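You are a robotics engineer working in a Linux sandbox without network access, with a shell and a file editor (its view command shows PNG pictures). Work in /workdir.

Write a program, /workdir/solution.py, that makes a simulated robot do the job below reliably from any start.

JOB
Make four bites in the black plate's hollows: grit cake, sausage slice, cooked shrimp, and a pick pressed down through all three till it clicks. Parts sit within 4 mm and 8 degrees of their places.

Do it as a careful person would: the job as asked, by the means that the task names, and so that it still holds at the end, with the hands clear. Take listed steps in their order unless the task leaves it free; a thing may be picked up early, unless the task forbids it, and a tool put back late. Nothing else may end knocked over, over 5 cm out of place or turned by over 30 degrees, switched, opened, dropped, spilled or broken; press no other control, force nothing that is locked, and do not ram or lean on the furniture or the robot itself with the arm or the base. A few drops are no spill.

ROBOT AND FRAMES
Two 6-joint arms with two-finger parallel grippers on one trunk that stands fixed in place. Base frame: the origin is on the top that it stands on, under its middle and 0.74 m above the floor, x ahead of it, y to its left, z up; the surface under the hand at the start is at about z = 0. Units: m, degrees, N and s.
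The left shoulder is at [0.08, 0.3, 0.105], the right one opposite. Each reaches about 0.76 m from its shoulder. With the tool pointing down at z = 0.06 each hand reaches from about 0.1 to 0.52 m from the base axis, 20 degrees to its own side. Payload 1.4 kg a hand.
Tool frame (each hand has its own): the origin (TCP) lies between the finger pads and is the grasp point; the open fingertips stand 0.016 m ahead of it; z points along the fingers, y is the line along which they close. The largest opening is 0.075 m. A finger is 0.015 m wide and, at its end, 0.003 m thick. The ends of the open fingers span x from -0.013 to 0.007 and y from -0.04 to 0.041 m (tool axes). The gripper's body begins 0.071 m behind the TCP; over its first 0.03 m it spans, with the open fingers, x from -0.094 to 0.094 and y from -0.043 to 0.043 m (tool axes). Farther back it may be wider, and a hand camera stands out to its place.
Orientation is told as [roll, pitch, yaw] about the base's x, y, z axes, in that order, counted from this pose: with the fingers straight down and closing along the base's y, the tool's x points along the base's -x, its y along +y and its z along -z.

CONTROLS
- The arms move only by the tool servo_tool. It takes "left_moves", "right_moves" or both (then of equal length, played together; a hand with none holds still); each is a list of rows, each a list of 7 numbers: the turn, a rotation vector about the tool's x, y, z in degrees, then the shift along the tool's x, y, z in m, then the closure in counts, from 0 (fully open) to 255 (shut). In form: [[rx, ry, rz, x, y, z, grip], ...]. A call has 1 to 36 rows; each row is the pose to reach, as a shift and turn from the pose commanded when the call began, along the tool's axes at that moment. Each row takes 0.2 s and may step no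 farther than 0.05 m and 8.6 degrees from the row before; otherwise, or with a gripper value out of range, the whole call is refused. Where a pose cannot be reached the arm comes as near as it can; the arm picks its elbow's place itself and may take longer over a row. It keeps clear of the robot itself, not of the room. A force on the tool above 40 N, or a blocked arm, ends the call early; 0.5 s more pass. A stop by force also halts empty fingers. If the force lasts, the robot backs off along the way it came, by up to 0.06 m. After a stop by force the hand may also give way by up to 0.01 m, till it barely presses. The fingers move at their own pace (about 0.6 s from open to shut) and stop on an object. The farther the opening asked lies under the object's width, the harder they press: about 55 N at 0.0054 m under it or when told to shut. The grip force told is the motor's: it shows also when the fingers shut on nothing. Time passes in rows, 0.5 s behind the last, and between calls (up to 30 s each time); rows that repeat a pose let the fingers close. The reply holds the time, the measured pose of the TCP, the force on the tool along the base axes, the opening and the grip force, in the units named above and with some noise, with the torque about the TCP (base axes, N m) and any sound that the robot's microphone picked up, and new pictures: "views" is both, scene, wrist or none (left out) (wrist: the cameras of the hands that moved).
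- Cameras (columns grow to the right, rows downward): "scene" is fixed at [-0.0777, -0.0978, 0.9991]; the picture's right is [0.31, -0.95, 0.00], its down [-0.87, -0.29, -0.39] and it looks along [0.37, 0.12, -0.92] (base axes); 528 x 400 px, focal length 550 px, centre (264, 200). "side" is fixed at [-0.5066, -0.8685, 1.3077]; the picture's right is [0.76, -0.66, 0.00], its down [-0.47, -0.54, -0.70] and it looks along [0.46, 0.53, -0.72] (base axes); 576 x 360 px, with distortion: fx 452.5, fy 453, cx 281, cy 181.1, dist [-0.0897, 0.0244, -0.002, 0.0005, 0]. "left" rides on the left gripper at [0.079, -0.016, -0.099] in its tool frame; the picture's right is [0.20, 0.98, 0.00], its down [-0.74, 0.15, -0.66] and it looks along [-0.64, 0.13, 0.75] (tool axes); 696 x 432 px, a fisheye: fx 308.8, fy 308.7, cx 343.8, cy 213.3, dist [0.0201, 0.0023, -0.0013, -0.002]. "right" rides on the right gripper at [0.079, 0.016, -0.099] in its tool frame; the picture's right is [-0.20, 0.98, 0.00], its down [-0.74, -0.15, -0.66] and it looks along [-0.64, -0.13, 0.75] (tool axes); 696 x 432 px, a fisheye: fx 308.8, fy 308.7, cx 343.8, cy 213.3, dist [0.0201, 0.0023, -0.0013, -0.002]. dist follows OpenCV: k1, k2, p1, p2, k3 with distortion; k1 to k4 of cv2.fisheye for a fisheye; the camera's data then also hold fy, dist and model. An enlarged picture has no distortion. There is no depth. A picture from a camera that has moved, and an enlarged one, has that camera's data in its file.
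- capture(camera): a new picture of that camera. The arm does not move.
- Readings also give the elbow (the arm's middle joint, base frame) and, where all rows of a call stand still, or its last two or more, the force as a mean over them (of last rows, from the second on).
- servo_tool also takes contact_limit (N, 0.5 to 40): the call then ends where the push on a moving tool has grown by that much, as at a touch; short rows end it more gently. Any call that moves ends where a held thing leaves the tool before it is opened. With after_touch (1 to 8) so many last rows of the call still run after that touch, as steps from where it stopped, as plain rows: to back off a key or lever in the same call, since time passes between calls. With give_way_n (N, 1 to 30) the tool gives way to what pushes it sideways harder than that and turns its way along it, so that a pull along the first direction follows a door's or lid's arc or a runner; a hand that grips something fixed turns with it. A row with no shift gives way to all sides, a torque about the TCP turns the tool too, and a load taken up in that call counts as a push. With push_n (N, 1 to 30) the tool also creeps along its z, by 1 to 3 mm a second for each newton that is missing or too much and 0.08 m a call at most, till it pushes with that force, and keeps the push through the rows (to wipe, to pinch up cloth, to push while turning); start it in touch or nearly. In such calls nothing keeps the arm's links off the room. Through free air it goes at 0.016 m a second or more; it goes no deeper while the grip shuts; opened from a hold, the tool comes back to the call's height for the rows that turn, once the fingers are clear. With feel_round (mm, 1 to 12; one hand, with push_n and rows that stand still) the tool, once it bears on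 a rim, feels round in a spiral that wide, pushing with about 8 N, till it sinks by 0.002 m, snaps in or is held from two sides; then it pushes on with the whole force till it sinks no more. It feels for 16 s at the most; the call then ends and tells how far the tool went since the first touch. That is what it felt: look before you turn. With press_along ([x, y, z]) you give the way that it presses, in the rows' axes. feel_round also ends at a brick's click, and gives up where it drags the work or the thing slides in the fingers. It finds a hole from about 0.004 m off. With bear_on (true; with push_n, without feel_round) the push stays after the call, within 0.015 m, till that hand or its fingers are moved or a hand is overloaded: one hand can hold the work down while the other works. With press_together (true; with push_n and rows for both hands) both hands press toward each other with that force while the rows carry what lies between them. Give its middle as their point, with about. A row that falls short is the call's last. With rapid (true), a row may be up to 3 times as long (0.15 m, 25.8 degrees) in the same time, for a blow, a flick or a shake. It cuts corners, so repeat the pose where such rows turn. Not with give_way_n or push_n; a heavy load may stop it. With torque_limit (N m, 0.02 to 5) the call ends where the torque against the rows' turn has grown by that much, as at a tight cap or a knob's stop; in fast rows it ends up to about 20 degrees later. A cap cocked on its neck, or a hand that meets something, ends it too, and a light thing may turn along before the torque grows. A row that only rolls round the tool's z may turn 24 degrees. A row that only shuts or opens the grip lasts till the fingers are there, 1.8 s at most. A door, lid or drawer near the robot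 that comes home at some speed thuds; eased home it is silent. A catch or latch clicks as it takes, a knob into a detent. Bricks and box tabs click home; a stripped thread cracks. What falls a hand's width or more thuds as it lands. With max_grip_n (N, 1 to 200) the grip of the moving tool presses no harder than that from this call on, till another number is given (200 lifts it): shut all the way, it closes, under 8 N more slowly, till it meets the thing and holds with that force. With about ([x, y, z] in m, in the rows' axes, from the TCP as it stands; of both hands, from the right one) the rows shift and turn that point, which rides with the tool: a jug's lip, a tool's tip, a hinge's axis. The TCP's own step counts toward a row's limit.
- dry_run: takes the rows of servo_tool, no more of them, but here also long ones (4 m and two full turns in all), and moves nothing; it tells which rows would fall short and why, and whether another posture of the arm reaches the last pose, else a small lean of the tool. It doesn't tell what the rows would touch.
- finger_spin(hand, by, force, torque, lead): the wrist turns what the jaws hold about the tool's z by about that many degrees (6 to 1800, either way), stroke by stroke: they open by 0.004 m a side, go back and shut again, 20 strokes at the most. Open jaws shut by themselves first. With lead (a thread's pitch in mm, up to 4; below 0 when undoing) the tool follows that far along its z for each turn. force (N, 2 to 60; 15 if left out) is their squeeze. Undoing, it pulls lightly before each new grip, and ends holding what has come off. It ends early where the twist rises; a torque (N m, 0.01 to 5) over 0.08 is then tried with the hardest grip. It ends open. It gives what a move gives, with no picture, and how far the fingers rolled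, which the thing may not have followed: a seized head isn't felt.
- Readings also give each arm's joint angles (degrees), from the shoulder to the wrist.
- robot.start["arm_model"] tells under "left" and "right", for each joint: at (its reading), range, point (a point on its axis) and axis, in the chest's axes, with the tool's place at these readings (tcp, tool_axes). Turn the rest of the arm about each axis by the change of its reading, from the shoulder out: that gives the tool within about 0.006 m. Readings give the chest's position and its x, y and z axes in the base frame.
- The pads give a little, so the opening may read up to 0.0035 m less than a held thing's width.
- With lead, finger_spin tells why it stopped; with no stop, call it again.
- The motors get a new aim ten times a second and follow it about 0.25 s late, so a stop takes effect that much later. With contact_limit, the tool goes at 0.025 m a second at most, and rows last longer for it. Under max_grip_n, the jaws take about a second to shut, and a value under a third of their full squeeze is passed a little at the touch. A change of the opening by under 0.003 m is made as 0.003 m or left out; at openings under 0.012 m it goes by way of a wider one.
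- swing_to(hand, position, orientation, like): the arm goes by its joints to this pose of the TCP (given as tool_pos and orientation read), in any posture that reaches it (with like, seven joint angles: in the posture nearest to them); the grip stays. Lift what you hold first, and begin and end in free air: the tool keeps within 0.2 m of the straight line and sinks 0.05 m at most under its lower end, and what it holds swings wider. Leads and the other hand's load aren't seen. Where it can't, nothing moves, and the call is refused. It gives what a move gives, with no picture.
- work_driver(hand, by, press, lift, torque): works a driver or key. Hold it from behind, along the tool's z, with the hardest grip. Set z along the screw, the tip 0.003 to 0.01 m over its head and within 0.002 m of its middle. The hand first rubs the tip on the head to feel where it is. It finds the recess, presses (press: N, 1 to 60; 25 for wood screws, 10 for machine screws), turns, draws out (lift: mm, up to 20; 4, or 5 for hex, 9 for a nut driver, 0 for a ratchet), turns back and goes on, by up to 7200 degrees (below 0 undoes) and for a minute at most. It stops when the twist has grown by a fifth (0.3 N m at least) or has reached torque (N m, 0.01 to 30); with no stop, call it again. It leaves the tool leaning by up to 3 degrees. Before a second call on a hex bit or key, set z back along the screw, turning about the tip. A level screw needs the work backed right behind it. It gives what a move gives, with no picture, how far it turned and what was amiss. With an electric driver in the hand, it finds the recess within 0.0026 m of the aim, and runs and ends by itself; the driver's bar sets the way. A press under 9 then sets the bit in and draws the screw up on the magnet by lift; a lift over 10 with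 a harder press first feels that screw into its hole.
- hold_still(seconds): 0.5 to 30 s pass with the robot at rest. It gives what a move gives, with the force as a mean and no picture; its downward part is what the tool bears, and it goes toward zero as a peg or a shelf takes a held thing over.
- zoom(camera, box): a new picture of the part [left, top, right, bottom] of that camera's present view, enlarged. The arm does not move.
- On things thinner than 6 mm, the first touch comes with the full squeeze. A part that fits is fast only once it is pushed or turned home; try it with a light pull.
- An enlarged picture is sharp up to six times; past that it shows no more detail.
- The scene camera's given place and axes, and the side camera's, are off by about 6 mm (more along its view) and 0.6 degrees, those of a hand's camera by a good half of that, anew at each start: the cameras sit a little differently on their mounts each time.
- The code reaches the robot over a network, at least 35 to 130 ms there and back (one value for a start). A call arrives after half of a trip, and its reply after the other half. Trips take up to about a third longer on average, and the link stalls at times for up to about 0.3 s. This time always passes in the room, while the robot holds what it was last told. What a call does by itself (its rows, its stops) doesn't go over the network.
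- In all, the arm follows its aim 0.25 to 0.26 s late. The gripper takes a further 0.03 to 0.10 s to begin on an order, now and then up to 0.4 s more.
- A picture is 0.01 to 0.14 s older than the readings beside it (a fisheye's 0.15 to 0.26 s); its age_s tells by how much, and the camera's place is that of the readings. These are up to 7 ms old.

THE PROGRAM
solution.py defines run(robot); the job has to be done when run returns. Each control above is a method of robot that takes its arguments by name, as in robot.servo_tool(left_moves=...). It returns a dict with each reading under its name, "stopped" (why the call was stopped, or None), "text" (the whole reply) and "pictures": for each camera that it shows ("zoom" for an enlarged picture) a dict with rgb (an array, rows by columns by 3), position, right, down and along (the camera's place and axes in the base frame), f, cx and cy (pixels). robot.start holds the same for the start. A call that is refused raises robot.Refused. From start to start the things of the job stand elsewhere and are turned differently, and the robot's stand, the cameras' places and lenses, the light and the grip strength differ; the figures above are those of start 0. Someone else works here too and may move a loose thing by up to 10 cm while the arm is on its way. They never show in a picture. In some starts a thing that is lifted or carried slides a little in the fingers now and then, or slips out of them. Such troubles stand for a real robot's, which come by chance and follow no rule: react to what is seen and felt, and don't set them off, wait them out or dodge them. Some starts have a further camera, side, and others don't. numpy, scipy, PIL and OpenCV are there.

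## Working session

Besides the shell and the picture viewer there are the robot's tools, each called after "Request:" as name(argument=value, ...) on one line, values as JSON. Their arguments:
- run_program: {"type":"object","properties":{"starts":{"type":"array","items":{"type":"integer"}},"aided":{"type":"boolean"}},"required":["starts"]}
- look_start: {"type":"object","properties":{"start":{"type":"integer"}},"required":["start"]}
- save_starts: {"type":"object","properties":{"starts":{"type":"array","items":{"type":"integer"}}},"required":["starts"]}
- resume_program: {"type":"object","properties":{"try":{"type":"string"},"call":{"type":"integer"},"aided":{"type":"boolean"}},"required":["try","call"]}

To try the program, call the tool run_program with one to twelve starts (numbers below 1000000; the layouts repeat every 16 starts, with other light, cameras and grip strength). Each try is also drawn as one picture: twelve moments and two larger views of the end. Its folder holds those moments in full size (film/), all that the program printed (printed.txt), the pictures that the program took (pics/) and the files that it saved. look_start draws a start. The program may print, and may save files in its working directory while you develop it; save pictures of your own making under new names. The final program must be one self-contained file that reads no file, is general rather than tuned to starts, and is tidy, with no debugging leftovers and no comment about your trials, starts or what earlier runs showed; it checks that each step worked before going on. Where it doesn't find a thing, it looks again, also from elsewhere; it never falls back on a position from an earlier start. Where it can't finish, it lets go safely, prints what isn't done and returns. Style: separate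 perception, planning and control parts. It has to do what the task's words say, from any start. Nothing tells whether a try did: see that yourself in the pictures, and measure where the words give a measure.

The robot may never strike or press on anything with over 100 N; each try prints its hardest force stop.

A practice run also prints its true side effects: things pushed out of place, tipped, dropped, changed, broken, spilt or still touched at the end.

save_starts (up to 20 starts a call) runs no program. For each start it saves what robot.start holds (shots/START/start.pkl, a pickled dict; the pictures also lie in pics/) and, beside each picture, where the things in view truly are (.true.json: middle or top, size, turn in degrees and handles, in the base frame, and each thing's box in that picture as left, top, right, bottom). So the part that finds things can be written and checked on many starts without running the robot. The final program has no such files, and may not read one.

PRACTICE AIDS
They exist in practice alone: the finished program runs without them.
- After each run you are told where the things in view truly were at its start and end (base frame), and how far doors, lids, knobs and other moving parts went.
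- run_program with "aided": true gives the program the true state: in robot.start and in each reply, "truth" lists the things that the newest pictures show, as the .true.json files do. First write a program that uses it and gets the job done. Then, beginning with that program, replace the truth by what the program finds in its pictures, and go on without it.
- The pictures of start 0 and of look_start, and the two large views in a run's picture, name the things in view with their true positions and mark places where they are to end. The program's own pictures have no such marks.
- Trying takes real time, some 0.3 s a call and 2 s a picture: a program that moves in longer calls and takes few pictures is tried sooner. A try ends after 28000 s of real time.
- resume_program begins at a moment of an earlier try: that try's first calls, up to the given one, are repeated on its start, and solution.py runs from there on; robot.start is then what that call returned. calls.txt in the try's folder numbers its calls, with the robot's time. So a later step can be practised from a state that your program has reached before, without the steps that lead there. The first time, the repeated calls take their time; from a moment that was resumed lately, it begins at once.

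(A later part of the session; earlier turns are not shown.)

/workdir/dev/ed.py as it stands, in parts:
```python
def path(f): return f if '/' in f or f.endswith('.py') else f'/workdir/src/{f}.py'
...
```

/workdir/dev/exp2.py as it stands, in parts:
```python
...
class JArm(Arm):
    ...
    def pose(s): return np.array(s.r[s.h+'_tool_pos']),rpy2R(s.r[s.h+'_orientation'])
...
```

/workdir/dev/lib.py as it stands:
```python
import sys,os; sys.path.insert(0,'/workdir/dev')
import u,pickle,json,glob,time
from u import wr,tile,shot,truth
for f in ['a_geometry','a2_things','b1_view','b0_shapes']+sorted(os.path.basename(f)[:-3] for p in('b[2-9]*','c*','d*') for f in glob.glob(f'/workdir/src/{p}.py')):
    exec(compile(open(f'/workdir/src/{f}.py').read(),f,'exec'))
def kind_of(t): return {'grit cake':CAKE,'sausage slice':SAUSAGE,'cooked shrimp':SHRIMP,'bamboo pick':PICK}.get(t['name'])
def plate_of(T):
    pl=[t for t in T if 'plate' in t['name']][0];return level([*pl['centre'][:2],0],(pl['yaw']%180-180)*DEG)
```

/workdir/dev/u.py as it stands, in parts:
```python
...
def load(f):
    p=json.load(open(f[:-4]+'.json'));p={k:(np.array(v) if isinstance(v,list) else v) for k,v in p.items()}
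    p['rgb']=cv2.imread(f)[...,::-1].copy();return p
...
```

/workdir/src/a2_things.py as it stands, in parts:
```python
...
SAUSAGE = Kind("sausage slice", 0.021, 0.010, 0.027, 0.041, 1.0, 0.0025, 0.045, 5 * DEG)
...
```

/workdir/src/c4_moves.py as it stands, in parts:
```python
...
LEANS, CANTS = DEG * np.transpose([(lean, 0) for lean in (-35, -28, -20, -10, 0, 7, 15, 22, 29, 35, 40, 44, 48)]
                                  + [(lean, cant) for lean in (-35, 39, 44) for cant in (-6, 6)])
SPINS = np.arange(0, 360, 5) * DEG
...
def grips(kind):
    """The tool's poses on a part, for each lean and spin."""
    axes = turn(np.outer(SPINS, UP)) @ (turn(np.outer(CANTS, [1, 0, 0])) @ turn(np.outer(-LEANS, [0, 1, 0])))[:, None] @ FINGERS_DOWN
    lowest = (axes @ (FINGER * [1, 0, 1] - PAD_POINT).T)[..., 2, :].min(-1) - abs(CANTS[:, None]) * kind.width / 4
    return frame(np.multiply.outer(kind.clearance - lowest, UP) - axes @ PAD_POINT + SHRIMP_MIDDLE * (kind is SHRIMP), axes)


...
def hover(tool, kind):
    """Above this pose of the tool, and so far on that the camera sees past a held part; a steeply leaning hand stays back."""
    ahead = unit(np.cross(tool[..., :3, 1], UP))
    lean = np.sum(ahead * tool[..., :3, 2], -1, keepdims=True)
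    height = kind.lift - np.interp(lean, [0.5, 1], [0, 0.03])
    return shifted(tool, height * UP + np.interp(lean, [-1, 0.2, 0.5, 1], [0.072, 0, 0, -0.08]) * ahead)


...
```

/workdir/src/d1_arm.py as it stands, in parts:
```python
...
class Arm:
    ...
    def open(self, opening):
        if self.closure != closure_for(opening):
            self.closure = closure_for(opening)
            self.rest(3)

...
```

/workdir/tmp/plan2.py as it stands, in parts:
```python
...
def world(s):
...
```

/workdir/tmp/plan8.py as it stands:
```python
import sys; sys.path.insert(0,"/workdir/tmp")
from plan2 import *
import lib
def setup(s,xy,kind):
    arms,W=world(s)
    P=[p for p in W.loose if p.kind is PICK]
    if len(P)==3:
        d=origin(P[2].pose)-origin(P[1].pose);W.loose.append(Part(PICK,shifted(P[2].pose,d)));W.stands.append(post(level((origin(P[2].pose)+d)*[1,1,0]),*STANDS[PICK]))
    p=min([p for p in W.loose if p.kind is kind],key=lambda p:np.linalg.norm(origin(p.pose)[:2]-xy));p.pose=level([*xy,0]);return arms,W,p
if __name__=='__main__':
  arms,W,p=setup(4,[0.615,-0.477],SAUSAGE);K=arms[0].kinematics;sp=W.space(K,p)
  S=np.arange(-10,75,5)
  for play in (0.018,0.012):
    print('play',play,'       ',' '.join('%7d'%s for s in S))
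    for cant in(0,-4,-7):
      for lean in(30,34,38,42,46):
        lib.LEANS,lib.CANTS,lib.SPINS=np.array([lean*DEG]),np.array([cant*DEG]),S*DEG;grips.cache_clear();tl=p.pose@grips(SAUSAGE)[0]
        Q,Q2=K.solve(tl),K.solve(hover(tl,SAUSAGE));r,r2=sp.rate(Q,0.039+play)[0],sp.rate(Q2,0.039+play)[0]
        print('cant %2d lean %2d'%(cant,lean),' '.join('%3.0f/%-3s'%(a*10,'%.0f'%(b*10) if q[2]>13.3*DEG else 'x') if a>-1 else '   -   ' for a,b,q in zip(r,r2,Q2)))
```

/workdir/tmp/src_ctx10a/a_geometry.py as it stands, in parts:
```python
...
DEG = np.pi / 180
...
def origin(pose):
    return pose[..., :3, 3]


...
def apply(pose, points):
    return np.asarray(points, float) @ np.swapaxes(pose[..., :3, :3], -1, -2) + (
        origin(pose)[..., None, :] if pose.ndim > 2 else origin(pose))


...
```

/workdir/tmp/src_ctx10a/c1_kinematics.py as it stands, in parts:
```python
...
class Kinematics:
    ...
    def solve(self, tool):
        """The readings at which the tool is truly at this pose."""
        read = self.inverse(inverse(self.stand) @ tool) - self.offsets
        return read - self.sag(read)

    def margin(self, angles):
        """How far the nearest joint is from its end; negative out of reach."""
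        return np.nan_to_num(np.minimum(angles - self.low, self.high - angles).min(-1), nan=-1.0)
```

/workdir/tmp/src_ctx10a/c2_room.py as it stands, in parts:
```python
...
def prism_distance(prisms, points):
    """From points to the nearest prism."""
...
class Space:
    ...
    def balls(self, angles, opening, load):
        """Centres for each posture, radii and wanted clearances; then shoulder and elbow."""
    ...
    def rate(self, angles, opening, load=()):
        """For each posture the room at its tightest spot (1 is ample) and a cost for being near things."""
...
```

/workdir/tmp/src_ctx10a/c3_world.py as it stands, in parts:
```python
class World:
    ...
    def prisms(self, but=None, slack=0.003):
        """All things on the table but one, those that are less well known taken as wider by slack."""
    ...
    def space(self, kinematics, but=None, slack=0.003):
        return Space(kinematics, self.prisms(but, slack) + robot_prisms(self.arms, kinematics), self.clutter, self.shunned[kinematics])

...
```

```bash
cd /workdir && cat > tmp/near8.py <<'E'
import sys; sys.path.insert(0,"/workdir/tmp")
from plan8 import *
arms,W=world(11)
p=min([p for p in W.loose if p.kind is SAUSAGE],key=lambda p:np.linalg.norm(origin(p.pose)[:2]-[0.132,-0.38]));print(origin(p.pose))
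K=arms[0].kinematics;sp=W.space(K,p);print(K.base,apply(K.stand,K.base))
L=[l for l in pickle.load(open(f'runs/041_start11/log.pkl','rb')) if l['tag']=='near'][0]['out'];print(apply(L[0][8],K.base),L[0][9]/DEG)
for i in (0,1,2):
  for j in range(50,62):
    tl=p.pose@grips(SAUSAGE)[i,j];Q=K.solve(np.array([tl,hover(tl,SAUSAGE)]));r=sp.rate(Q,0.0578)[0]
    ce,ra,wa,_=sp.balls(Q[:1],0.0578,());dd=np.array([(prism_distance([pr],ce)-ra)[0]/wa for pr in sp.prisms]);k=np.unravel_index(dd.argmin(),dd.shape)
    print(round(LEANS[i]/DEG),round(SPINS[j]/DEG),(Q/DEG).round().tolist(),r.round(2),(K.margin(Q)/DEG).round(),'ball',k[1],origin(sp.prisms[k[0]].pose).round(3),sp.prisms[k[0]].half.round(3))
E
python tmp/near8.py; ls runs/042_start11/pics | head -30
```

```text
[([0.544, -0.097], np.float64(0.94)), ([0.538, -0.098], np.float64(0.96)), ([0.544, -0.099], np.float64(0.91))]
[ 0.132 -0.38   0.   ]
[ 0.06 -0.3   0.  ] [ 0.06  -0.3   -0.001]
[ 0.07  -0.315 -0.001] [-0.053  0.202  0.409 -1.06  -1.093 -2.291]
-35 250 [[-66.0, 15.0, 116.0, 83.0, 8.0, -12.0], [-68.0, 18.0, 100.0, 97.0, 6.0, -11.0]] [0.36 1.42] [19.  5.] ball 16 [ 0.06  -0.3    0.003] [0.036 0.1   0.003]
-35 255 [[-63.0, 16.0, 115.0, 83.0, 6.0, -11.0], [-65.0, 19.0, 99.0, 97.0, 5.0, -9.0]] [0.32 1.35] [18.  5.] ball 10 [ 0.243 -0.406  0.015] [0.032 0.032 0.015]
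-35 260 [[-60.0, 17.0, 115.0, 84.0, 5.0, -9.0], [-61.0, 19.0, 98.0, 97.0, 4.0, -8.0]] [0.09 1.28] [18.  4.] ball 10 [ 0.243 -0.406  0.015] [0.032 0.032 0.015]
-35 265 [[-57.0, 17.0, 114.0, 84.0, 4.0, -7.0], [-58.0, 20.0, 98.0, 98.0, 3.0, -6.0]] [-0.04  1.05] [18.  4.] ball 10 [ 0.243 -0.406  0.015] [0.032 0.032 0.015]
-35 270 [[-54.0, 17.0, 114.0, 84.0, 3.0, -5.0], [-55.0, 20.0, 97.0, 98.0, 2.0, -4.0]] [-0.37  0.77] [18.  4.] ball 11 [ 0.243 -0.406  0.015] [0.032 0.032 0.015]
-35 275 [[-52.0, 18.0, 114.0, 84.0, 1.0, -3.0], [-52.0, 20.0, 97.0, 98.0, 1.0, -3.0]] [-0.77  0.55] [17.  4.] ball 11 [ 0.243 -0.406  0.015] [0.032 0.032 0.015]
-35 280 [[-49.0, 18.0, 113.0, 84.0, 0.0, -1.0], [-49.0, 20.0, 97.0, 98.0, 0.0, -1.0]] [-0.84  0.41] [17.  4.] ball 11 [ 0.243 -0.406  0.015] [0.032 0.032 0.015]
-35 285 [[-46.0, 18.0, 113.0, 84.0, -1.0, 0.0], [-46.0, 21.0, 97.0, 98.0, -1.0, 0.0]] [-0.84 -0.04] [17.  4.] ball 11 [ 0.243 -0.406  0.015] [0.032 0.032 0.015]
-35 290 [[-43.0, 18.0, 114.0, 84.0, -2.0, 2.0], [-43.0, 20.0, 97.0, 98.0, -2.0, 2.0]] [-0.86 -0.45] [17.  4.] ball 11 [ 0.243 -0.406  0.044] [0.01  0.01  0.039]
-35 295 [[-40.0, 17.0, 114.0, 84.0, -4.0, 4.0], [-39.0, 20.0, 97.0, 98.0, -3.0, 3.0]] [-0.84 -0.66] [18.  4.] ball 11 [ 0.243 -0.406  0.015] [0.032 0.032 0.015]
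-35 300 [[-38.0, 17.0, 114.0, 84.0, -5.0, 6.0], [-36.0, 20.0, 98.0, 98.0, -4.0, 5.0]] [-0.94 -0.87] [18.  4.] ball 12 [ 0.243 -0.406  0.044] [0.01  0.01  0.039]
-35 305 [[-35.0, 17.0, 115.0, 84.0, -6.0, 8.0], [-33.0, 20.0, 98.0, 97.0, -5.0, 6.0]] [-1.14 -0.71] [18.  4.] ball 26 [ 0.243 -0.406  0.044] [0.01  0.01  0.039]
-28 250 [[-64.0, 8.0, 120.0, 80.0, 7.0, -14.0], [-67.0, 10.0, 105.0, 92.0, 5.0, -12.0]] [0.54 1.3 ] [22.  9.] ball 16 [ 0.06  -0.3    0.003] [0.036 0.1   0.003]
-28 255 [[-62.0, 8.0, 119.0, 80.0, 5.0, -12.0], [-64.0, 11.0, 104.0, 93.0, 5.0, -10.0]] [0.43 1.21] [22.  9.] ball 10 [ 0.243 -0.406  0.015] [0.032 0.032 0.015]
-28 260 [[-59.0, 9.0, 119.0, 80.0, 4.0, -10.0], [-61.0, 11.0, 104.0, 93.0, 4.0, -9.0]] [0.28 1.12] [21.  9.] ball 10 [ 0.243 -0.406  0.015] [0.032 0.032 0.015]
-28 265 [[-57.0, 9.0, 118.0, 81.0, 3.0, -8.0], [-58.0, 12.0, 103.0, 93.0, 3.0, -7.0]] [0.04 1.01] [21.  9.] ball 11 [ 0.243 -0.406  0.015] [0.032 0.032 0.015]
-28 270 [[-54.0, 10.0, 118.0, 81.0, 2.0, -6.0], [-55.0, 12.0, 103.0, 93.0, 2.0, -5.0]] [-0.25  0.82] [21.  8.] ball 11 [ 0.243 -0.406  0.015] [0.032 0.032 0.015]
-28 275 [[-51.0, 10.0, 118.0, 81.0, 1.0, -4.0], [-52.0, 12.0, 102.0, 93.0, 1.0, -3.0]] [-0.33  0.54] [21.  8.] ball 11 [ 0.243 -0.406  0.015] [0.032 0.032 0.015]
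-28 280 [[-49.0, 10.0, 117.0, 81.0, -0.0, -2.0], [-49.0, 13.0, 102.0, 93.0, -0.0, -2.0]] [-0.38  0.25] [21.  8.] ball 11 [ 0.243 -0.406  0.044] [0.01  0.01  0.039]
-28 285 [[-46.0, 10.0, 117.0, 81.0, -1.0, 1.0], [-46.0, 13.0, 102.0, 94.0, -1.0, 0.0]] [-0.76  0.06] [21.  8.] ball 11 [ 0.243 -0.406  0.044] [0.01  0.01  0.039]
-28 290 [[-43.0, 10.0, 118.0, 81.0, -2.0, 3.0], [-43.0, 13.0, 102.0, 93.0, -2.0, 2.0]] [-0.95 -0.35] [21.  8.] ball 11 [ 0.243 -0.406  0.044] [0.01  0.01  0.039]
-28 295 [[-41.0, 10.0, 118.0, 81.0, -3.0, 5.0], [-40.0, 12.0, 103.0, 93.0, -3.0, 4.0]] [-0.65 -0.85] [21.  8.] ball 12 [ 0.243 -0.406  0.044] [0.01  0.01  0.039]
-28 300 [[-38.0, 10.0, 118.0, 81.0, -4.0, 7.0], [-37.0, 12.0, 103.0, 93.0, -4.0, 6.0]] [-0.82 -0.75] [21.  9.] ball 12 [ 0.243 -0.406  0.044] [0.01  0.01  0.039]
-28 305 [[-35.0, 9.0, 119.0, 80.0, -5.0, 9.0], [-34.0, 12.0, 104.0, 93.0, -5.0, 8.0]] [-0.93 -0.58] [21.  9.] ball 26 [ 0.243 -0.406  0.044] [0.01  0.01  0.039]
-20 250 [[-63.0, -1.0, 124.0, 76.0, 5.0, -16.0], [-65.0, 1.0, 111.0, 88.0, 4.0, -14.0]] [0.41 1.09] [25. 14.] ball 16 [ 0.06  -0.3    0.003] [0.036 0.1   0.003]
-20 255 [[-60.0, -0.0, 123.0, 77.0, 4.0, -14.0], [-62.0, 1.0, 110.0, 88.0, 4.0, -12.0]] [0.21 0.97] [25. 13.] ball 10 [ 0.243 -0.406  0.044] [0.01  0.01  0.039]
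-20 260 [[-58.0, 0.0, 123.0, 77.0, 3.0, -12.0], [-59.0, 2.0, 110.0, 88.0, 3.0, -10.0]] [0.02 0.85] [25. 13.] ball 10 [ 0.243 -0.406  0.044] [0.01  0.01  0.039]
-20 265 [[-56.0, 1.0, 123.0, 77.0, 2.0, -9.0], [-57.0, 2.0, 109.0, 89.0, 2.0, -8.0]] [-0.16  0.73] [25. 13.] ball 10 [ 0.243 -0.406  0.044] [0.01  0.01  0.039]
-20 270 [[-53.0, 1.0, 122.0, 77.0, 2.0, -7.0], [-54.0, 3.0, 109.0, 89.0, 1.0, -6.0]] [-0.34  0.62] [25. 13.] ball 10 [ 0.243 -0.406  0.044] [0.01  0.01  0.039]
-20 275 [[-51.0, 1.0, 122.0, 77.0, 1.0, -4.0], [-51.0, 3.0, 109.0, 89.0, 1.0, -4.0]] [-0.5   0.53] [25. 13.] ball 11 [ 0.243 -0.406  0.044] [0.01  0.01  0.039]
-20 280 [[-48.0, 1.0, 122.0, 77.0, -0.0, -2.0], [-48.0, 3.0, 108.0, 89.0, -0.0, -2.0]] [-0.64  0.39] [25. 13.] ball 11 [ 0.243 -0.406  0.044] [0.01  0.01  0.039]
-20 285 [[-46.0, 1.0, 122.0, 77.0, -1.0, 1.0], [-46.0, 3.0, 108.0, 89.0, -1.0, 0.0]] [-0.9   0.02] [25. 13.] ball 11 [ 0.243 -0.406  0.044] [0.01  0.01  0.039]
-20 290 [[-44.0, 1.0, 122.0, 77.0, -2.0, 3.0], [-43.0, 3.0, 109.0, 89.0, -2.0, 3.0]] [-0.94 -0.35] [25. 13.] ball 11 [ 0.243 -0.406  0.044] [0.01  0.01  0.039]
-20 295 [[-41.0, 1.0, 122.0, 77.0, -3.0, 6.0], [-40.0, 3.0, 109.0, 89.0, -2.0, 5.0]] [-0.9  -0.47] [25. 13.] ball 12 [ 0.243 -0.406  0.044] [0.01  0.01  0.039]
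-20 300 [[-39.0, 1.0, 123.0, 77.0, -4.0, 8.0], [-38.0, 3.0, 109.0, 89.0, -3.0, 7.0]] [-0.91 -0.33] [25. 13.] ball 12 [ 0.243 -0.406  0.044] [0.01  0.01  0.039]
-20 305 [[-36.0, 0.0, 123.0, 77.0, -5.0, 11.0], [-35.0, 2.0, 109.0, 88.0, -4.0, 9.0]] [-0.89  0.04] [25. 13.] ball 26 [ 0.243 -0.406  0.044] [0.01  0.01  0.039]
000_left.json
000_left.png
000_right.json
000_right.png
000_scene.json
000_scene.png
000_side.json
000_side.png
007_scene.json
007_scene.png
008_zoom.json
008_zoom.png
009_zoom.json
009_zoom.png
010_zoom.json
010_zoom.png
011_zoom.json
011_zoom.png
012_zoom.json
012_zoom.png
013_zoom.json
013_zoom.png
014_zoom.json
014_zoom.png
015_zoom.json
015_zoom.png
016_zoom.json
016_zoom.png
017_zoom.json
017_zoom.png
```

```bash
cd /workdir && for s in 1 4 10 11 20; do echo == $s; grep -B9 "cannot be left" runs/042_start$s/trace.txt | grep -v "aim-read" | cut -c1-190 | head -32; done
```

```text
== 1
213 251   measure grit [0.267 -0.049 0.006] d [0.5 -0.8 -0.0 0.0] sup 0.89 cand 0.00 vs true [-0.2 -0.2 -0.0] tilt 0
213 251 PLACED grit cake 1 [0.7 0.5 7.0] 
213 251 MOVE grit cake left [0.396 0.147 -0.000] -> 2 cost 0.1 lean 15
217 255   measure grit [0.398 0.148 -0.000] d [1.3 1.8 0.3 0.0] sup 0.93 cand 0.89 vs true [-1.5 -1.7 1.0] tilt 0
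217 255 LEFT LOOSE grit cake 2 [-279.0 124.0 1.0] 
219 258   settle [0.3 0.5 0.6 -0.1 -0.2 0.2] calls 1
221 262   settle [-0.2 -0.2 0.2 -0.1 0.1 0.0] calls 2
223 266   shut 0.0434 5.3 N
227 270   held grit d(tool) [0.1 -0.0 0.6 0.0 0.0 -0.0] sup 0.89 tilt 0.3 grip 5.4 vs true [-1.8 -1.7 0.8] tilt 0
227 270 NOWAY the grit cake cannot be left as it is held
== 4
116 174 PLACED grit cake 1 [-0.6 0.6 7.0] 
116 174 MOVE grit cake left [0.605 0.086 -0.000] -> 2 cost 1.1 lean 35
120 181   measure grit [0.606 0.088 -0.002] d [1.3 1.2 -1.3 0.0] sup 0.88 cand 0.89 vs true [-2.6 -3.0 -1.8] tilt 0
120 181 LEFT LOOSE grit cake 2 [-306.6 305.7 -1.3] 
124 188   settle [-0.2 0.1 1.3 0.1 -0.2 0.0] calls 3
125 190   settle [-0.7 -0.6 -0.7 0.1 0.1 -0.1] calls 1
127 194   shut 0.0469 1.8 N
132 200   shut 0.0456 2.8 N
136 205   held grit d(tool) [-0.3 -0.2 -0.3 0.0 0.0 -0.0] sup 0.83 tilt 0.4 grip 3.8 vs true [-5.2 -3.7 1.5] tilt 1
136 205 NOWAY the grit cake cannot be left as it is held
== 10
180 264   measure grit [0.325 0.136 0.007] d [1.0 -0.2 -0.0 0.0] sup 0.86 cand 0.00 vs true [-0.8 0.0 -0.0] tilt 0
180 264 PLACED grit cake 0 [0.1 1.0 7.0] 
180 264 MOVE grit cake left [0.289 0.353 -0.000] -> 2 cost 0.1 lean 15
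184 269   measure grit [0.290 0.353 -0.001] d [1.0 -0.0 -0.6 0.0] sup 0.93 cand 0.92 vs true [-0.4 0.9 -0.8] tilt 0
184 269 LEFT LOOSE grit cake 2 [-371.8 -35.9 -0.8] 
186 272   settle [-0.1 0.6 -0.9 -0.1 -0.1 0.1] calls 1
187 274   settle [0.6 -0.5 0.2 -0.1 -0.3 -0.1] calls 1
189 278   shut 0.0456 3.5 N
193 282   held grit d(tool) [-0.1 0.2 -0.2 0.0 0.0 -0.0] sup 0.91 tilt 0.2 grip 2.9 vs true [-1.1 1.3 -1.5] tilt 0
193 282 NOWAY the grit cake cannot be left as it is held
== 11
153 220   measure grit [0.308 -0.096 0.007] d [-0.0 -0.1 -0.1 -0.0] sup 0.79 cand 0.00 vs true [-0.9 -0.4 -0.1] tilt 0
153 220 PLACED grit cake 1 [0.0 -0.1 7.0] 
153 220 MOVE grit cake left [0.473 0.213 -0.000] -> 2 cost 0.3 lean 22
157 225   measure grit [0.473 0.214 -0.000] d [0.8 0.5 -0.1 -0.0] sup 0.91 cand 0.92 vs true [-2.0 -1.3 -0.0] tilt 0
157 225 LEFT LOOSE grit cake 2 [-389.9 160.6 -0.0] 
159 227   settle [-0.2 0.6 -0.5 -0.1 0.1 0.1] calls 1
160 229   settle [-0.4 0.6 0.5 0.2 -0.0 0.1] calls 1
162 233   shut 0.0458 3.2 N
166 237   held grit d(tool) [-0.0 0.0 0.2 0.0 0.0 -0.0] sup 0.85 tilt 0.6 grip 2.9 vs true [-2.7 -1.6 0.5] tilt 1
166 237 NOWAY the grit cake cannot be left as it is held
== 20
149 221   measure grit [0.272 -0.270 0.007] d [0.1 0.4 -0.0 0.0] sup 0.84 cand 0.00 vs true [-0.4 1.0 -0.0] tilt 0
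149 221 PLACED grit cake 3 [-0.4 0.1 7.0] 
149 221 MOVE grit cake left [0.584 0.107 -0.000] -> 2 cost 1.1 lean 35
155 236   measure grit [0.587 0.109 -0.001] d [2.6 1.4 -0.9 0.0] sup 0.88 cand 0.88 vs true [-3.4 -1.8 -0.8] tilt 0
155 236 LEFT LOOSE grit cake 2 [-307.0 307.4 -0.7] 
157 238   settle [0.9 -1.5 -0.7 -0.0 -0.2 -0.1] calls 1
160 244   settle [-0.2 -0.5 0.1 0.3 -0.0 0.1] calls 3
162 247   shut 0.0456 3.5 N
166 252   held grit d(tool) [-0.4 -0.1 -0.4 -0.0 0.0 0.0] sup 0.85 tilt 0.3 grip 3.4 vs true [-4.1 -2.6 1.6] tilt 0
166 252 NOWAY the grit cake cannot be left as it is held
--
174 264   settle [0.2 -0.4 -0.2 0.2 -0.1 0.0] calls 3
178 269   measure grit [0.588 0.109 -0.001] d [1.1 0.0 0.2 0.0] sup 0.83 cand 0.00 vs true [-2.6 -1.9 -0.4] tilt 0
178 269 MOVE grit cake left [0.588 0.109 -0.001] -> 2 cost 1.8 lean 40
182 272   measure grit [0.588 0.109 -0.001] d [0.3 -0.5 -0.5 -0.0] sup 0.86 cand 0.00 vs true [-2.1 -1.6 -0.9] tilt 0
182 272 LEFT LOOSE grit cake 2 [-306.9 308.2 -0.7] 
186 279   settle [-0.6 0.7 -0.1 -0.1 0.0 0.1] calls 3
191 289   settle [0.9 0.2 0.4 0.2 0.1 -0.0] calls 5
193 292   shut 0.0456 3.0 N
197 296   held grit d(tool) [-0.3 -0.2 -0.4 -0.0 -0.0 0.0] sup 0.80 tilt 1.1 grip 3.7 vs true [-2.3 -1.5 0.2] tilt 1
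197 296 NOWAY the grit cake cannot be left as it is held
```

```bash
cd /workdir && grep -n "SETBACK\|NOWAY\|BARRED\|Error" runs/042_start12/trace.txt | cut -c1-170 | head -40; grep -B14 -A10 "cannot reach" runs/042_start12/trace.txt | grep -v aim-read | cut -c1-170 | head -60
```

```text
28:85 126 NOWAY the grit cake cannot be left as it is held
101:222 345 NOWAY the sausage slice sits askew in the fingers
102:226 351 SETBACK the sausage slice has left the fingers
104:231 359 SETBACK the sausage slice has left the fingers
195:375 581 SETBACK a sausage slice is no longer where it was
211:394 602 SETBACK the right arm stopped: out of reach
232:426 642 SETBACK the sausage slice has left the fingers
251:449 666   BARRED right 0 of 6 [51 -16 121 84 8 -41] 0.057
252:449 666 NOWAY the right arm would meet the robot's body
271:487 736 SETBACK the left arm stopped: out of reach
272:489 737 SETBACK the left arm stopped: out of reach
273:491 739 SETBACK the left arm stopped: out of reach
274:493 740 SETBACK the left arm stopped: out of reach
291:515 765   BARRED right 0 of 6 [87 -15 120 84 -5 37] 0.057
292:515 765 NOWAY the right arm would meet the robot's body
294:516 765   BARRED right 19 of 36 [83 -20 121 81 1 41] 0.057
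295:517 765   BARRED right 32 of 36 [77 -28 123 81 6 48] 0.057
296:518 765   BARRED right 32 of 36 [79 -25 122 81 4 45] 0.057
297:519 765   BARRED right 34 of 36 [77 -27 124 80 6 47] 0.057
298:520 765   BARRED right 34 of 36 [77 -28 124 80 6 48] 0.057
299:521 765   BARRED right 35 of 36 [77 -28 125 79 6 48] 0.057
300:522 765   BARRED right 35 of 36 [77 -28 125 79 6 48] 0.057
301:523 765   BARRED right 35 of 36 [77 -28 125 79 6 48] 0.057
302:524 765   BARRED right 35 of 36 [77 -28 125 79 6 48] 0.057
303:525 765   BARRED right 35 of 36 [77 -28 125 79 6 48] 0.057
304:526 765   BARRED right 35 of 36 [77 -28 125 79 6 48] 0.057
305:527 765   BARRED right 35 of 36 [77 -28 125 79 6 48] 0.057
306:528 765   BARRED right 35 of 36 [77 -28 125 79 6 48] 0.057
307:528 765 NOWAY the right arm has no free way
411:712 1069 NOWAY the pick did not go home
416:715 1074 NOWAY the shrimp of bite 4 has moved
433:748 1127 NOWAY the sausage slice of bite 4 has moved
493:856 1292 NOWAY the pick did not go home
499:867 1311 NOWAY the pick did not go home
505:879 1335 NOWAY the pick did not go home
511:888 1351 NOWAY the pick did not go home
514:893 1358 NOWAY the pick did not go home
516:896 1360 SETBACK the left arm cannot reach there
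548:IndexError: index -1 is out of bounds for axis 0 with size 0
870 1317   measure shri [0.250 -0.047 0.037] d [-0.7 1.2 0.1 -1.2] sup 0.79 cand 0.00 vs true [-1.9 -0.2 0.1] tilt 0 yaw -1
871 1319   settle [-0.6 -0.2 1.4 -0.1 0.2 0.1] calls 1
877 1332   settle [-0.1 -0.2 -0.9 0.1 0.1 -0.3] calls 6
879 1335 NOWAY the pick did not go home
882 1340   held pick d(tool) [0.5 -0.2 -0.4 0.1 0.8 -0.1] sup 0.91 tilt 1.3 grip 32.6 vs true [-1.0 1.6 0.1] tilt 1
882 1340   plate d [0.7 1.4 -0.0 0.0 0.0 -0.0] sup 0.76
882 1340   measure shri [0.251 -0.047 0.037] d [-0.5 0.3 0.1 -0.9] sup 0.75 cand 0.00 vs true [-1.0 -0.5 0.1] tilt 0 yaw -0
883 1342   settle [0.1 0.1 0.1 -0.1 -0.1 -0.0] calls 1
886 1348   settle [-0.3 -0.0 0.0 0.0 0.1 0.1] calls 3
888 1351 NOWAY the pick did not go home
891 1354   held pick d(tool) [-0.3 -0.1 0.4 0.1 -0.2 -0.1] sup 0.91 tilt 0.7 grip 32.9 vs true [5.8 5.2 0.6] tilt 1
892 1357   settle [-2.4 1.7 -5.7 0.6 0.6 0.1] calls 1
893 1358 NOWAY the pick did not go home
896 1360   held pick d(tool) [0.3 0.0 -0.1 -0.0 0.5 0.0] sup 0.91 tilt 0.5 grip 32.5 vs true [6.9 7.5 1.2] tilt 1
896 1360 SETBACK the left arm cannot reach there
896 1360   get clear holding pick opening 0.0127 tool [0.386 -0.163 0.134]
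897 1361 Traceback (most recent call last):
  File "solution.py", line 1916, in run
    try: _run(r)
         ~~~~^^^
  File "solution.py", line 1815, in run
    job.work()
    ~~~~~~~~^^
  File "solution.py", line 1795, in work
    self.take_stock()
```

```bash
cd /workdir && sed -n '196,292p;400,416p' runs/042_start12/trace.txt | grep -v aim-read | cut -c1-170; sed -n '484,493p' runs/042_start12/trace.txt | cut -c1-170; grep '!!' runs/042_start12/printed.txt | cut -c1-330 | head -20
```

```text
380 589   measure saus [0.516 -0.183 -0.000] d [2.4 -0.2 -0.2 0.0] sup 0.83 cand 1.00 vs true [-1.6 0.8 -0.2] tilt 0
381 589   measure saus [0.089 -0.168 0.000] d [-0.3 -0.0 0.0 0.0] sup 0.92 cand 1.00 vs true [-0.0 0.9 0.0] tilt 0
382 589   measure pick [0.348 -0.184 0.005] d [-0.8 0.3 0.1 -0.0] sup 0.91 cand 1.00 vs true [0.5 1.7 0.1] tilt 3
383 589   measure pick [0.394 -0.184 0.005] d [-1.5 0.9 0.1 -0.0] sup 0.91 cand 0.99 vs true [0.9 1.2 0.1] tilt 3
384 589   measure pick [0.440 -0.183 0.005] d [0.8 0.3 -0.0 -0.0] sup 0.91 cand 0.98 vs true [24.6 40.4 -0.0] tilt 3
385 589   measure shri [0.430 0.150 0.004] d [3.1 0.1 0.0 7.7] sup 0.90 cand 0.76 vs true [-1.8 -0.3 0.0] tilt 0 yaw -1
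386 589   measure shri [0.425 -0.007 0.004] d [1.0 1.0 0.2 -5.7] sup 0.90 cand 0.71 vs true [0.2 -0.0 0.2] tilt 0 yaw 0
387 589   measure shri [0.432 0.228 0.004] d [0.8 -0.4 0.1 2.3] sup 0.89 cand 0.68 vs true [-0.6 0.7 0.1] tilt 0 yaw 0
388 589   measure pick [0.128 0.153 0.011] d [1.8 2.7 -0.0 -0.0] sup 0.72 cand 0.00 vs true [-0.6 0.1 -0.0] tilt 0
389 589   measure saus [0.168 0.083 0.027] d [0.3 -0.6 0.0 -0.0] sup 0.90 cand 0.00 vs true [0.3 -0.5 0.0] tilt 0
390 589   measure grit [0.209 0.019 0.007] d [-0.1 -0.2 0.0 0.0] sup 0.89 cand 0.00 vs true [-0.4 0.7 0.0] tilt 0
391 589   measure grit [0.249 -0.047 0.007] d [-1.8 0.8 0.0 -0.0] sup 0.90 cand 0.00 vs true [-0.4 0.7 0.0] tilt 0
391 589 survey plate [0.189 0.052 0.000] -57.8 card [0.511 0.085 0.000] [0, 2, 3, 3] spots 12
391 589   bites [4, 2, 1, 1] strays []
391 589 MOVE sausage slice right [0.089 -0.168 0.000] -> 3 cost 0.3 lean 0
394 602 SETBACK the right arm stopped: out of reach
401 613   measure saus [0.516 -0.183 -0.000] d [2.4 -0.2 -0.2 0.0] sup 0.84 cand 1.00 vs true [-1.5 0.8 -0.2] tilt 0
402 613   measure saus [0.089 -0.168 0.000] d [-0.4 -0.0 0.0 0.0] sup 0.92 cand 1.00 vs true [-0.0 0.8 0.0] tilt 0
403 613   measure pick [0.348 -0.184 0.005] d [-0.8 0.3 0.1 -0.0] sup 0.91 cand 1.00 vs true [0.6 1.6 0.1] tilt 3
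404 613   measure pick [0.394 -0.184 0.005] d [-1.5 0.9 0.1 -0.0] sup 0.91 cand 0.99 vs true [0.9 1.1 0.1] tilt 3
405 613   measure pick [0.440 -0.183 0.005] d [0.8 0.3 -0.0 -0.0] sup 0.91 cand 0.98 vs true [24.7 40.4 -0.0] tilt 3
406 613   measure shri [0.430 0.150 0.004] d [3.1 0.1 0.0 7.7] sup 0.89 cand 0.76 vs true [-1.8 -0.3 0.0] tilt 0 yaw -1
407 613   measure shri [0.425 -0.007 0.004] d [1.0 1.0 0.1 -5.7] sup 0.89 cand 0.71 vs true [0.3 -0.0 0.1] tilt 0 yaw 0
408 613   measure shri [0.432 0.228 0.004] d [0.8 -0.4 0.1 2.3] sup 0.89 cand 0.68 vs true [-0.6 0.7 0.1] tilt 0 yaw 0
409 613   measure pick [0.128 0.153 0.011] d [1.9 2.7 -0.0 -0.0] sup 0.72 cand 0.00 vs true [-0.6 0.2 -0.0] tilt 0
410 613   measure saus [0.168 0.083 0.027] d [0.3 -0.6 0.0 0.0] sup 0.90 cand 0.00 vs true [0.4 -0.5 0.0] tilt 0
411 613   measure grit [0.209 0.019 0.007] d [-0.1 -0.2 0.0 0.0] sup 0.90 cand 0.00 vs true [-0.4 0.7 0.0] tilt 0
412 613   measure grit [0.249 -0.047 0.007] d [-1.7 0.8 0.0 -0.0] sup 0.88 cand 0.00 vs true [-0.4 0.7 0.0] tilt 0
412 613 survey plate [0.189 0.052 0.000] -57.8 card [0.511 0.085 0.000] [0, 2, 3, 3] spots 12
412 613   bites [4, 2, 1, 1] strays []
412 613 MOVE sausage slice right [0.089 -0.168 0.000] -> 3 cost 0.6 lean 7
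415 624   measure saus [0.090 -0.168 -0.000] d [0.6 0.4 -0.5 -0.0] sup 0.92 cand 0.92 vs true [-0.0 1.6 -0.5] tilt 0
415 624 LEFT LOOSE sausage slice 3 [16.0 -200.6 -0.5] 
417 627   settle [0.9 0.5 0.8 0.4 -0.2 0.1] calls 1
419 631   settle [0.5 0.3 0.5 0.0 0.0 0.0] calls 2
421 636   shut 0.0394 6.0 N
426 642 SETBACK the sausage slice has left the fingers
426 642   get clear holding sausage slice opening 0.0374 tool [0.086 -0.170 0.063]
433 653   measure saus [0.516 -0.183 -0.000] d [2.4 -0.3 -0.2 0.0] sup 0.85 cand 1.00 vs true [-1.5 0.8 -0.2] tilt 0
434 653   measure saus [0.089 -0.168 -0.000] d [-0.7 0.1 -0.1 -0.0] sup 0.91 cand 1.00 vs true [-0.3 0.6 -0.1] tilt 0
435 653   measure pick [0.348 -0.184 0.005] d [-0.8 0.3 0.1 -0.0] sup 0.91 cand 1.00 vs true [0.5 1.6 0.1] tilt 3
436 653   measure pick [0.394 -0.184 0.005] d [-0.0 0.9 0.1 -0.0] sup 0.91 cand 0.99 vs true [0.9 1.2 0.1] tilt 3
437 653   measure pick [0.440 -0.183 0.005] d [0.8 0.3 -0.0 -0.0] sup 0.91 cand 0.99 vs true [24.7 40.4 -0.0] tilt 3
438 653   measure shri [0.430 0.150 0.004] d [3.1 0.1 0.0 7.6] sup 0.89 cand 0.76 vs true [-1.8 -0.3 0.0] tilt 0 yaw -1
439 653   measure shri [0.425 -0.007 0.004] d [1.0 0.9 0.2 -5.8] sup 0.89 cand 0.71 vs true [0.3 -0.1 0.2] tilt 0 yaw 0
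440 653   measure shri [0.432 0.228 0.004] d [0.8 -0.4 0.1 2.3] sup 0.89 cand 0.68 vs true [-0.6 0.6 0.1] tilt 0 yaw 0
441 653   measure pick [0.128 0.153 0.011] d [1.7 2.2 -0.0 -0.0] sup 0.75 cand 0.00 vs true [-0.2 -0.2 -0.0] tilt 0
442 653   measure saus [0.168 0.083 0.027] d [0.3 -0.6 0.0 -0.0] sup 0.89 cand 0.00 vs true [0.4 -0.5 0.0] tilt 0
443 653   measure grit [0.209 0.019 0.007] d [-0.1 -0.2 0.0 -0.0] sup 0.89 cand 0.00 vs true [-0.4 0.7 0.0] tilt 0
444 653   measure grit [0.249 -0.047 0.007] d [-1.7 0.8 0.0 -0.0] sup 0.90 cand 0.00 vs true [-0.4 0.7 0.0] tilt 0
444 653 survey plate [0.189 0.052 0.000] -57.8 card [0.511 0.085 0.000] [0, 2, 3, 3] spots 12
444 653   bites [4, 2, 1, 1] strays []
444 653 MOVE sausage slice right [0.089 -0.168 -0.000] -> 3 cost 1.6 lean 10
448 666   measure saus [0.089 -0.169 -0.000] d [-0.2 -0.8 0.0 0.0] sup 0.80 cand 0.91 vs true [0.3 0.0 -0.0] tilt 0
448 666 LEFT LOOSE sausage slice 3 [16.3 -202.2 -0.0] 
449 666   BARRED right 0 of 6 [51 -16 121 84 8 -41] 0.057
449 666 NOWAY the right arm would meet the robot's body
449 666 MOVE sausage slice right [0.516 -0.183 -0.000] -> 2 cost 1.9 lean 22
452 672   measure saus [0.517 -0.184 -0.000] d [0.9 -0.3 -0.2 -0.0] sup 0.90 cand 0.85 vs true [-0.8 1.4 -0.3] tilt 0
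452 672 LEFT LOOSE sausage slice 2 [335.3 152.5 -0.3] 
454 675   settle [0.5 -0.3 -1.8 0.1 0.0 0.0] calls 1
457 681   settle [0.7 -0.6 0.4 0.2 -0.0 0.0] calls 3
459 684   shut 0.0390 3.7 N
463 689   held saus d(tool) [-0.3 -0.0 -0.2 -0.0 0.0 0.0] sup 0.91 tilt 0.8 grip 3.4 vs true [-0.3 2.0 0.2] tilt 1
466 694   held saus d(tool) [-0.1 0.1 -0.2 -0.0 -0.0 0.0] sup 0.85 tilt 0.4 grip 3.5 vs true [0.1 0.7 0.8] tilt 1
466 694   plate d [0.2 -0.4 0.6 -0.0 -0.0 0.0] sup 0.91
466 694   measure grit [0.210 0.018 0.008] d [0.6 -0.5 0.1 -0.0] sup 0.84 cand 0.00 vs true [0.2 1.1 0.1] tilt 0
471 704   settle [-0.2 0.0 0.6 0.1 -0.1 0.1] calls 5
472 706   settle [-0.2 -0.5 0.4 0.0 -0.2 0.0] calls 1
476 711   plate d [0.9 -0.9 -0.2 -0.0 -0.0 -0.0] sup 0.93
476 711   measure saus [0.210 0.018 0.027] d [-0.4 0.6 -0.1 -0.0] sup 0.74 cand 0.00 vs true [-1.7 0.2 -0.1] tilt 0
476 711 PLACED sausage slice 2 [-0.7 -0.0 27.0] 
476 711 MOVE sausage slice left [0.089 -0.169 -0.000] -> 3 cost 1.8 lean 40
484 731   measure saus [0.089 -0.167 -0.001] d [0.2 1.7 -0.6 0.0] sup 0.72 cand 0.91 vs true [-2.7 0.9 -1.0] tilt 0
484 731 LEFT LOOSE sausage slice 3 [13.4 -201.3 -1.0] 
487 736 SETBACK the left arm stopped: out of reach
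489 737 SETBACK the left arm stopped: out of reach
491 739 SETBACK the left arm stopped: out of reach
493 740 SETBACK the left arm stopped: out of reach
499 750   measure saus [0.094 -0.171 -0.000] d [-1.4 -0.1 -0.0 0.0] sup 0.92 cand 1.00 vs true [-0.0 0.8 -0.0] tilt 0
500 750   measure pick [0.348 -0.184 0.005] d [-0.8 0.3 0.1 -0.0] sup 0.91 cand 1.00 vs true [0.5 1.6 0.1] tilt 3
501 750   measure pick [0.394 -0.184 0.005] d [-1.5 0.9 0.1 -0.0] sup 0.91 cand 0.99 vs true [0.9 1.1 0.1] tilt 3
502 750   measure pick [0.440 -0.183 0.005] d [0.8 0.3 -0.0 -0.0] sup 0.91 cand 0.98 vs true [24.6 40.4 -0.0] tilt 3
503 750   measure shri [0.430 0.150 0.004] d [3.1 0.1 0.0 7.7] sup 0.89 cand 0.76 vs true [-1.8 -0.3 0.0] tilt 0 yaw -1
504 750   measure shri [0.425 -0.007 0.004] d [1.0 1.0 0.1 -5.7] sup 0.90 cand 0.71 vs true [0.2 -0.0 0.1] tilt 0 yaw 0
505 750   measure shri [0.432 0.228 0.004] d [0.8 -0.4 0.1 2.3] sup 0.89 cand 0.68 vs true [-0.6 0.7 0.1] tilt 0 yaw 0
506 750   measure pick [0.128 0.153 0.011] d [1.7 2.3 -0.0 -0.0] sup 0.72 cand 0.00 vs true [-0.3 -0.2 -0.0] tilt 0
507 750   measure saus [0.168 0.083 0.027] d [0.3 -0.5 0.0 -0.0] sup 0.89 cand 0.00 vs true [0.3 -0.5 0.0] tilt 0
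508 750   measure saus [0.209 0.018 0.027] d [0.3 -1.2 0.0 0.0] sup 0.91 cand 0.00 vs true [-0.5 -0.2 0.0] tilt 0
509 750   measure grit [0.249 -0.047 0.007] d [-1.8 0.8 0.0 0.0] sup 0.89 cand 0.00 vs true [-0.4 0.7 0.0] tilt 0
509 750 survey plate [0.189 0.052 0.000] -57.8 card [0.511 0.085 0.000] [0, 1, 3, 3] spots 12
509 750   bites [4, 2, 2, 1] strays []
509 750 MOVE sausage slice right [0.094 -0.171 -0.000] -> 3 cost 1.7 lean 10
514 765   measure saus [0.094 -0.172 -0.001] d [-0.2 -0.9 -0.5 0.0] sup 0.85 cand 0.92 vs true [0.7 0.1 -0.6] tilt 0
514 765 LEFT LOOSE sausage slice 3 [21.9 -199.4 -0.6] 
515 765   BARRED right 0 of 6 [87 -15 120 84 -5 37] 0.057
515 765 NOWAY the right arm would meet the robot's body
692 1038   measure pick [0.395 -0.184 0.005] d [1.3 -0.7 0.2 -0.0] sup 0.90 cand 0.91 vs true [1.5 1.9 0.1] tilt 3
692 1038 LEFT LOOSE pick 3 [193.0 48.4 5.1] 
694 1041   settle [-0.4 -0.7 0.4 -0.3 0.0 0.1] calls 1
695 1043   settle [-0.7 -0.0 -0.2 -0.0 0.3 0.2] calls 1
697 1046   shut 0.0127 33.2 N
701 1050   held pick d(tool) [-0.8 0.8 0.0 -0.8 -0.5 0.2] sup 0.91 tilt 1.1 grip 32.9 vs true [-0.9 0.6 0.3] tilt 1
704 1054   held pick d(tool) [-0.2 -0.0 0.1 -0.1 -0.1 0.0] sup 0.89 tilt 0.4 grip 32.7 vs true [-0.8 -0.5 0.3] tilt 0
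704 1054   plate d [0.4 -1.1 -0.1 0.0 0.0 -0.1] sup 0.87
704 1054   measure shri [0.250 -0.048 0.037] d [-1.1 0.7 0.1 1.1] sup 0.84 cand 0.00 vs true [-2.0 -0.3 0.1] tilt 0 yaw 1
707 1060   settle [0.4 0.5 -0.4 0.2 -0.1 -0.2] calls 3
709 1064   settle [0.2 -0.6 -0.3 0.1 -0.2 -0.2] calls 2
712 1069 NOWAY the pick did not go home
715 1074   held pick d(tool) [0.3 -0.3 0.1 0.4 0.4 -0.1] sup 0.91 tilt 0.6 grip 32.8 vs true [-0.2 1.2 0.1] tilt 1
715 1074   plate d [1.0 1.2 -0.1 0.0 0.0 -0.1] sup 0.85
715 1074   measure shri [0.252 -0.052 0.037] d [0.1 -4.4 0.1 -3.6] sup 0.84 cand 0.00 vs true [-0.9 -0.7 0.1] tilt 0 yaw -2
715 1074 LEFT LOOSE shrimp 3 [4.5 -2.9 37.1] -3.6
715 1074 NOWAY the shrimp of bite 4 has moved
837 1261   settle [-1.0 -0.3 -1.4 0.2 -0.1 -0.1] calls 2
838 1263   settle [0.1 -0.1 -0.2 0.3 -0.2 -0.1] calls 1
840 1266   shut 0.0127 33.3 N
844 1271   held pick d(tool) [-0.4 1.4 1.3 -1.3 -0.6 0.9] sup 0.91 tilt 2.4 grip 32.6 vs true [7.6 10.0 1.5] tilt 2
847 1275   held pick d(tool) [-0.1 -0.1 -0.1 0.0 0.2 -0.0] sup 0.89 tilt 0.5 grip 32.3 vs true [0.0 0.8 -0.4] tilt 0
847 1275   plate d [0.5 -0.1 -1.0 0.0 0.0 0.0] sup 0.73
847 1275   measure shri [0.252 -0.047 0.036] d [0.3 -0.0 0.0 -1.6] sup 0.77 cand 0.00 vs true [-0.3 0.0 0.0] tilt 0 yaw -1
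850 1281   settle [0.0 -0.5 0.6 -0.2 -0.1 -0.0] calls 3
854 1289   settle [-0.2 -0.4 -0.2 0.1 0.0 0.1] calls 4
856 1292 NOWAY the pick did not go home
  !! 332 506.8 servo_tool ['heard: snap'] None
  !! 394 602.0 servo_tool ["right hand out of reach, approached as far as the arm can: row 15 (row 15: the arm would meet the robot's body; short by 0.008 m and 4.0 degrees)"] None
  !! 487 735.6 servo_tool ["left hand out of reach, approached as far as the arm can: row 6 (row 6: the arm would meet the robot's body; short by 0.003 m and 1.0 degrees)"] None
  !! 489 737.2 servo_tool ["left hand out of reach, approached as far as the arm can: row 1 (row 1: the arm would meet the robot's body; short by 0.009 m and 1.0 degrees)"] None
  !! 491 738.8 servo_tool ["left hand out of reach, approached as far as the arm can: row 1 (row 1: the arm would meet the robot's body; short by 0.01 m and 1.0 degrees)"] None
  !! 493 740.5 servo_tool ["left hand out of reach, approached as far as the arm can: row 1 (row 1: the arm would meet the robot's body; short by 0.01 m and 1.0 degrees)"] None
  !! 651 972.2 servo_tool ['heard: snap'] None
  !! 684 1026.0 servo_tool ['heard: snap'] None
```

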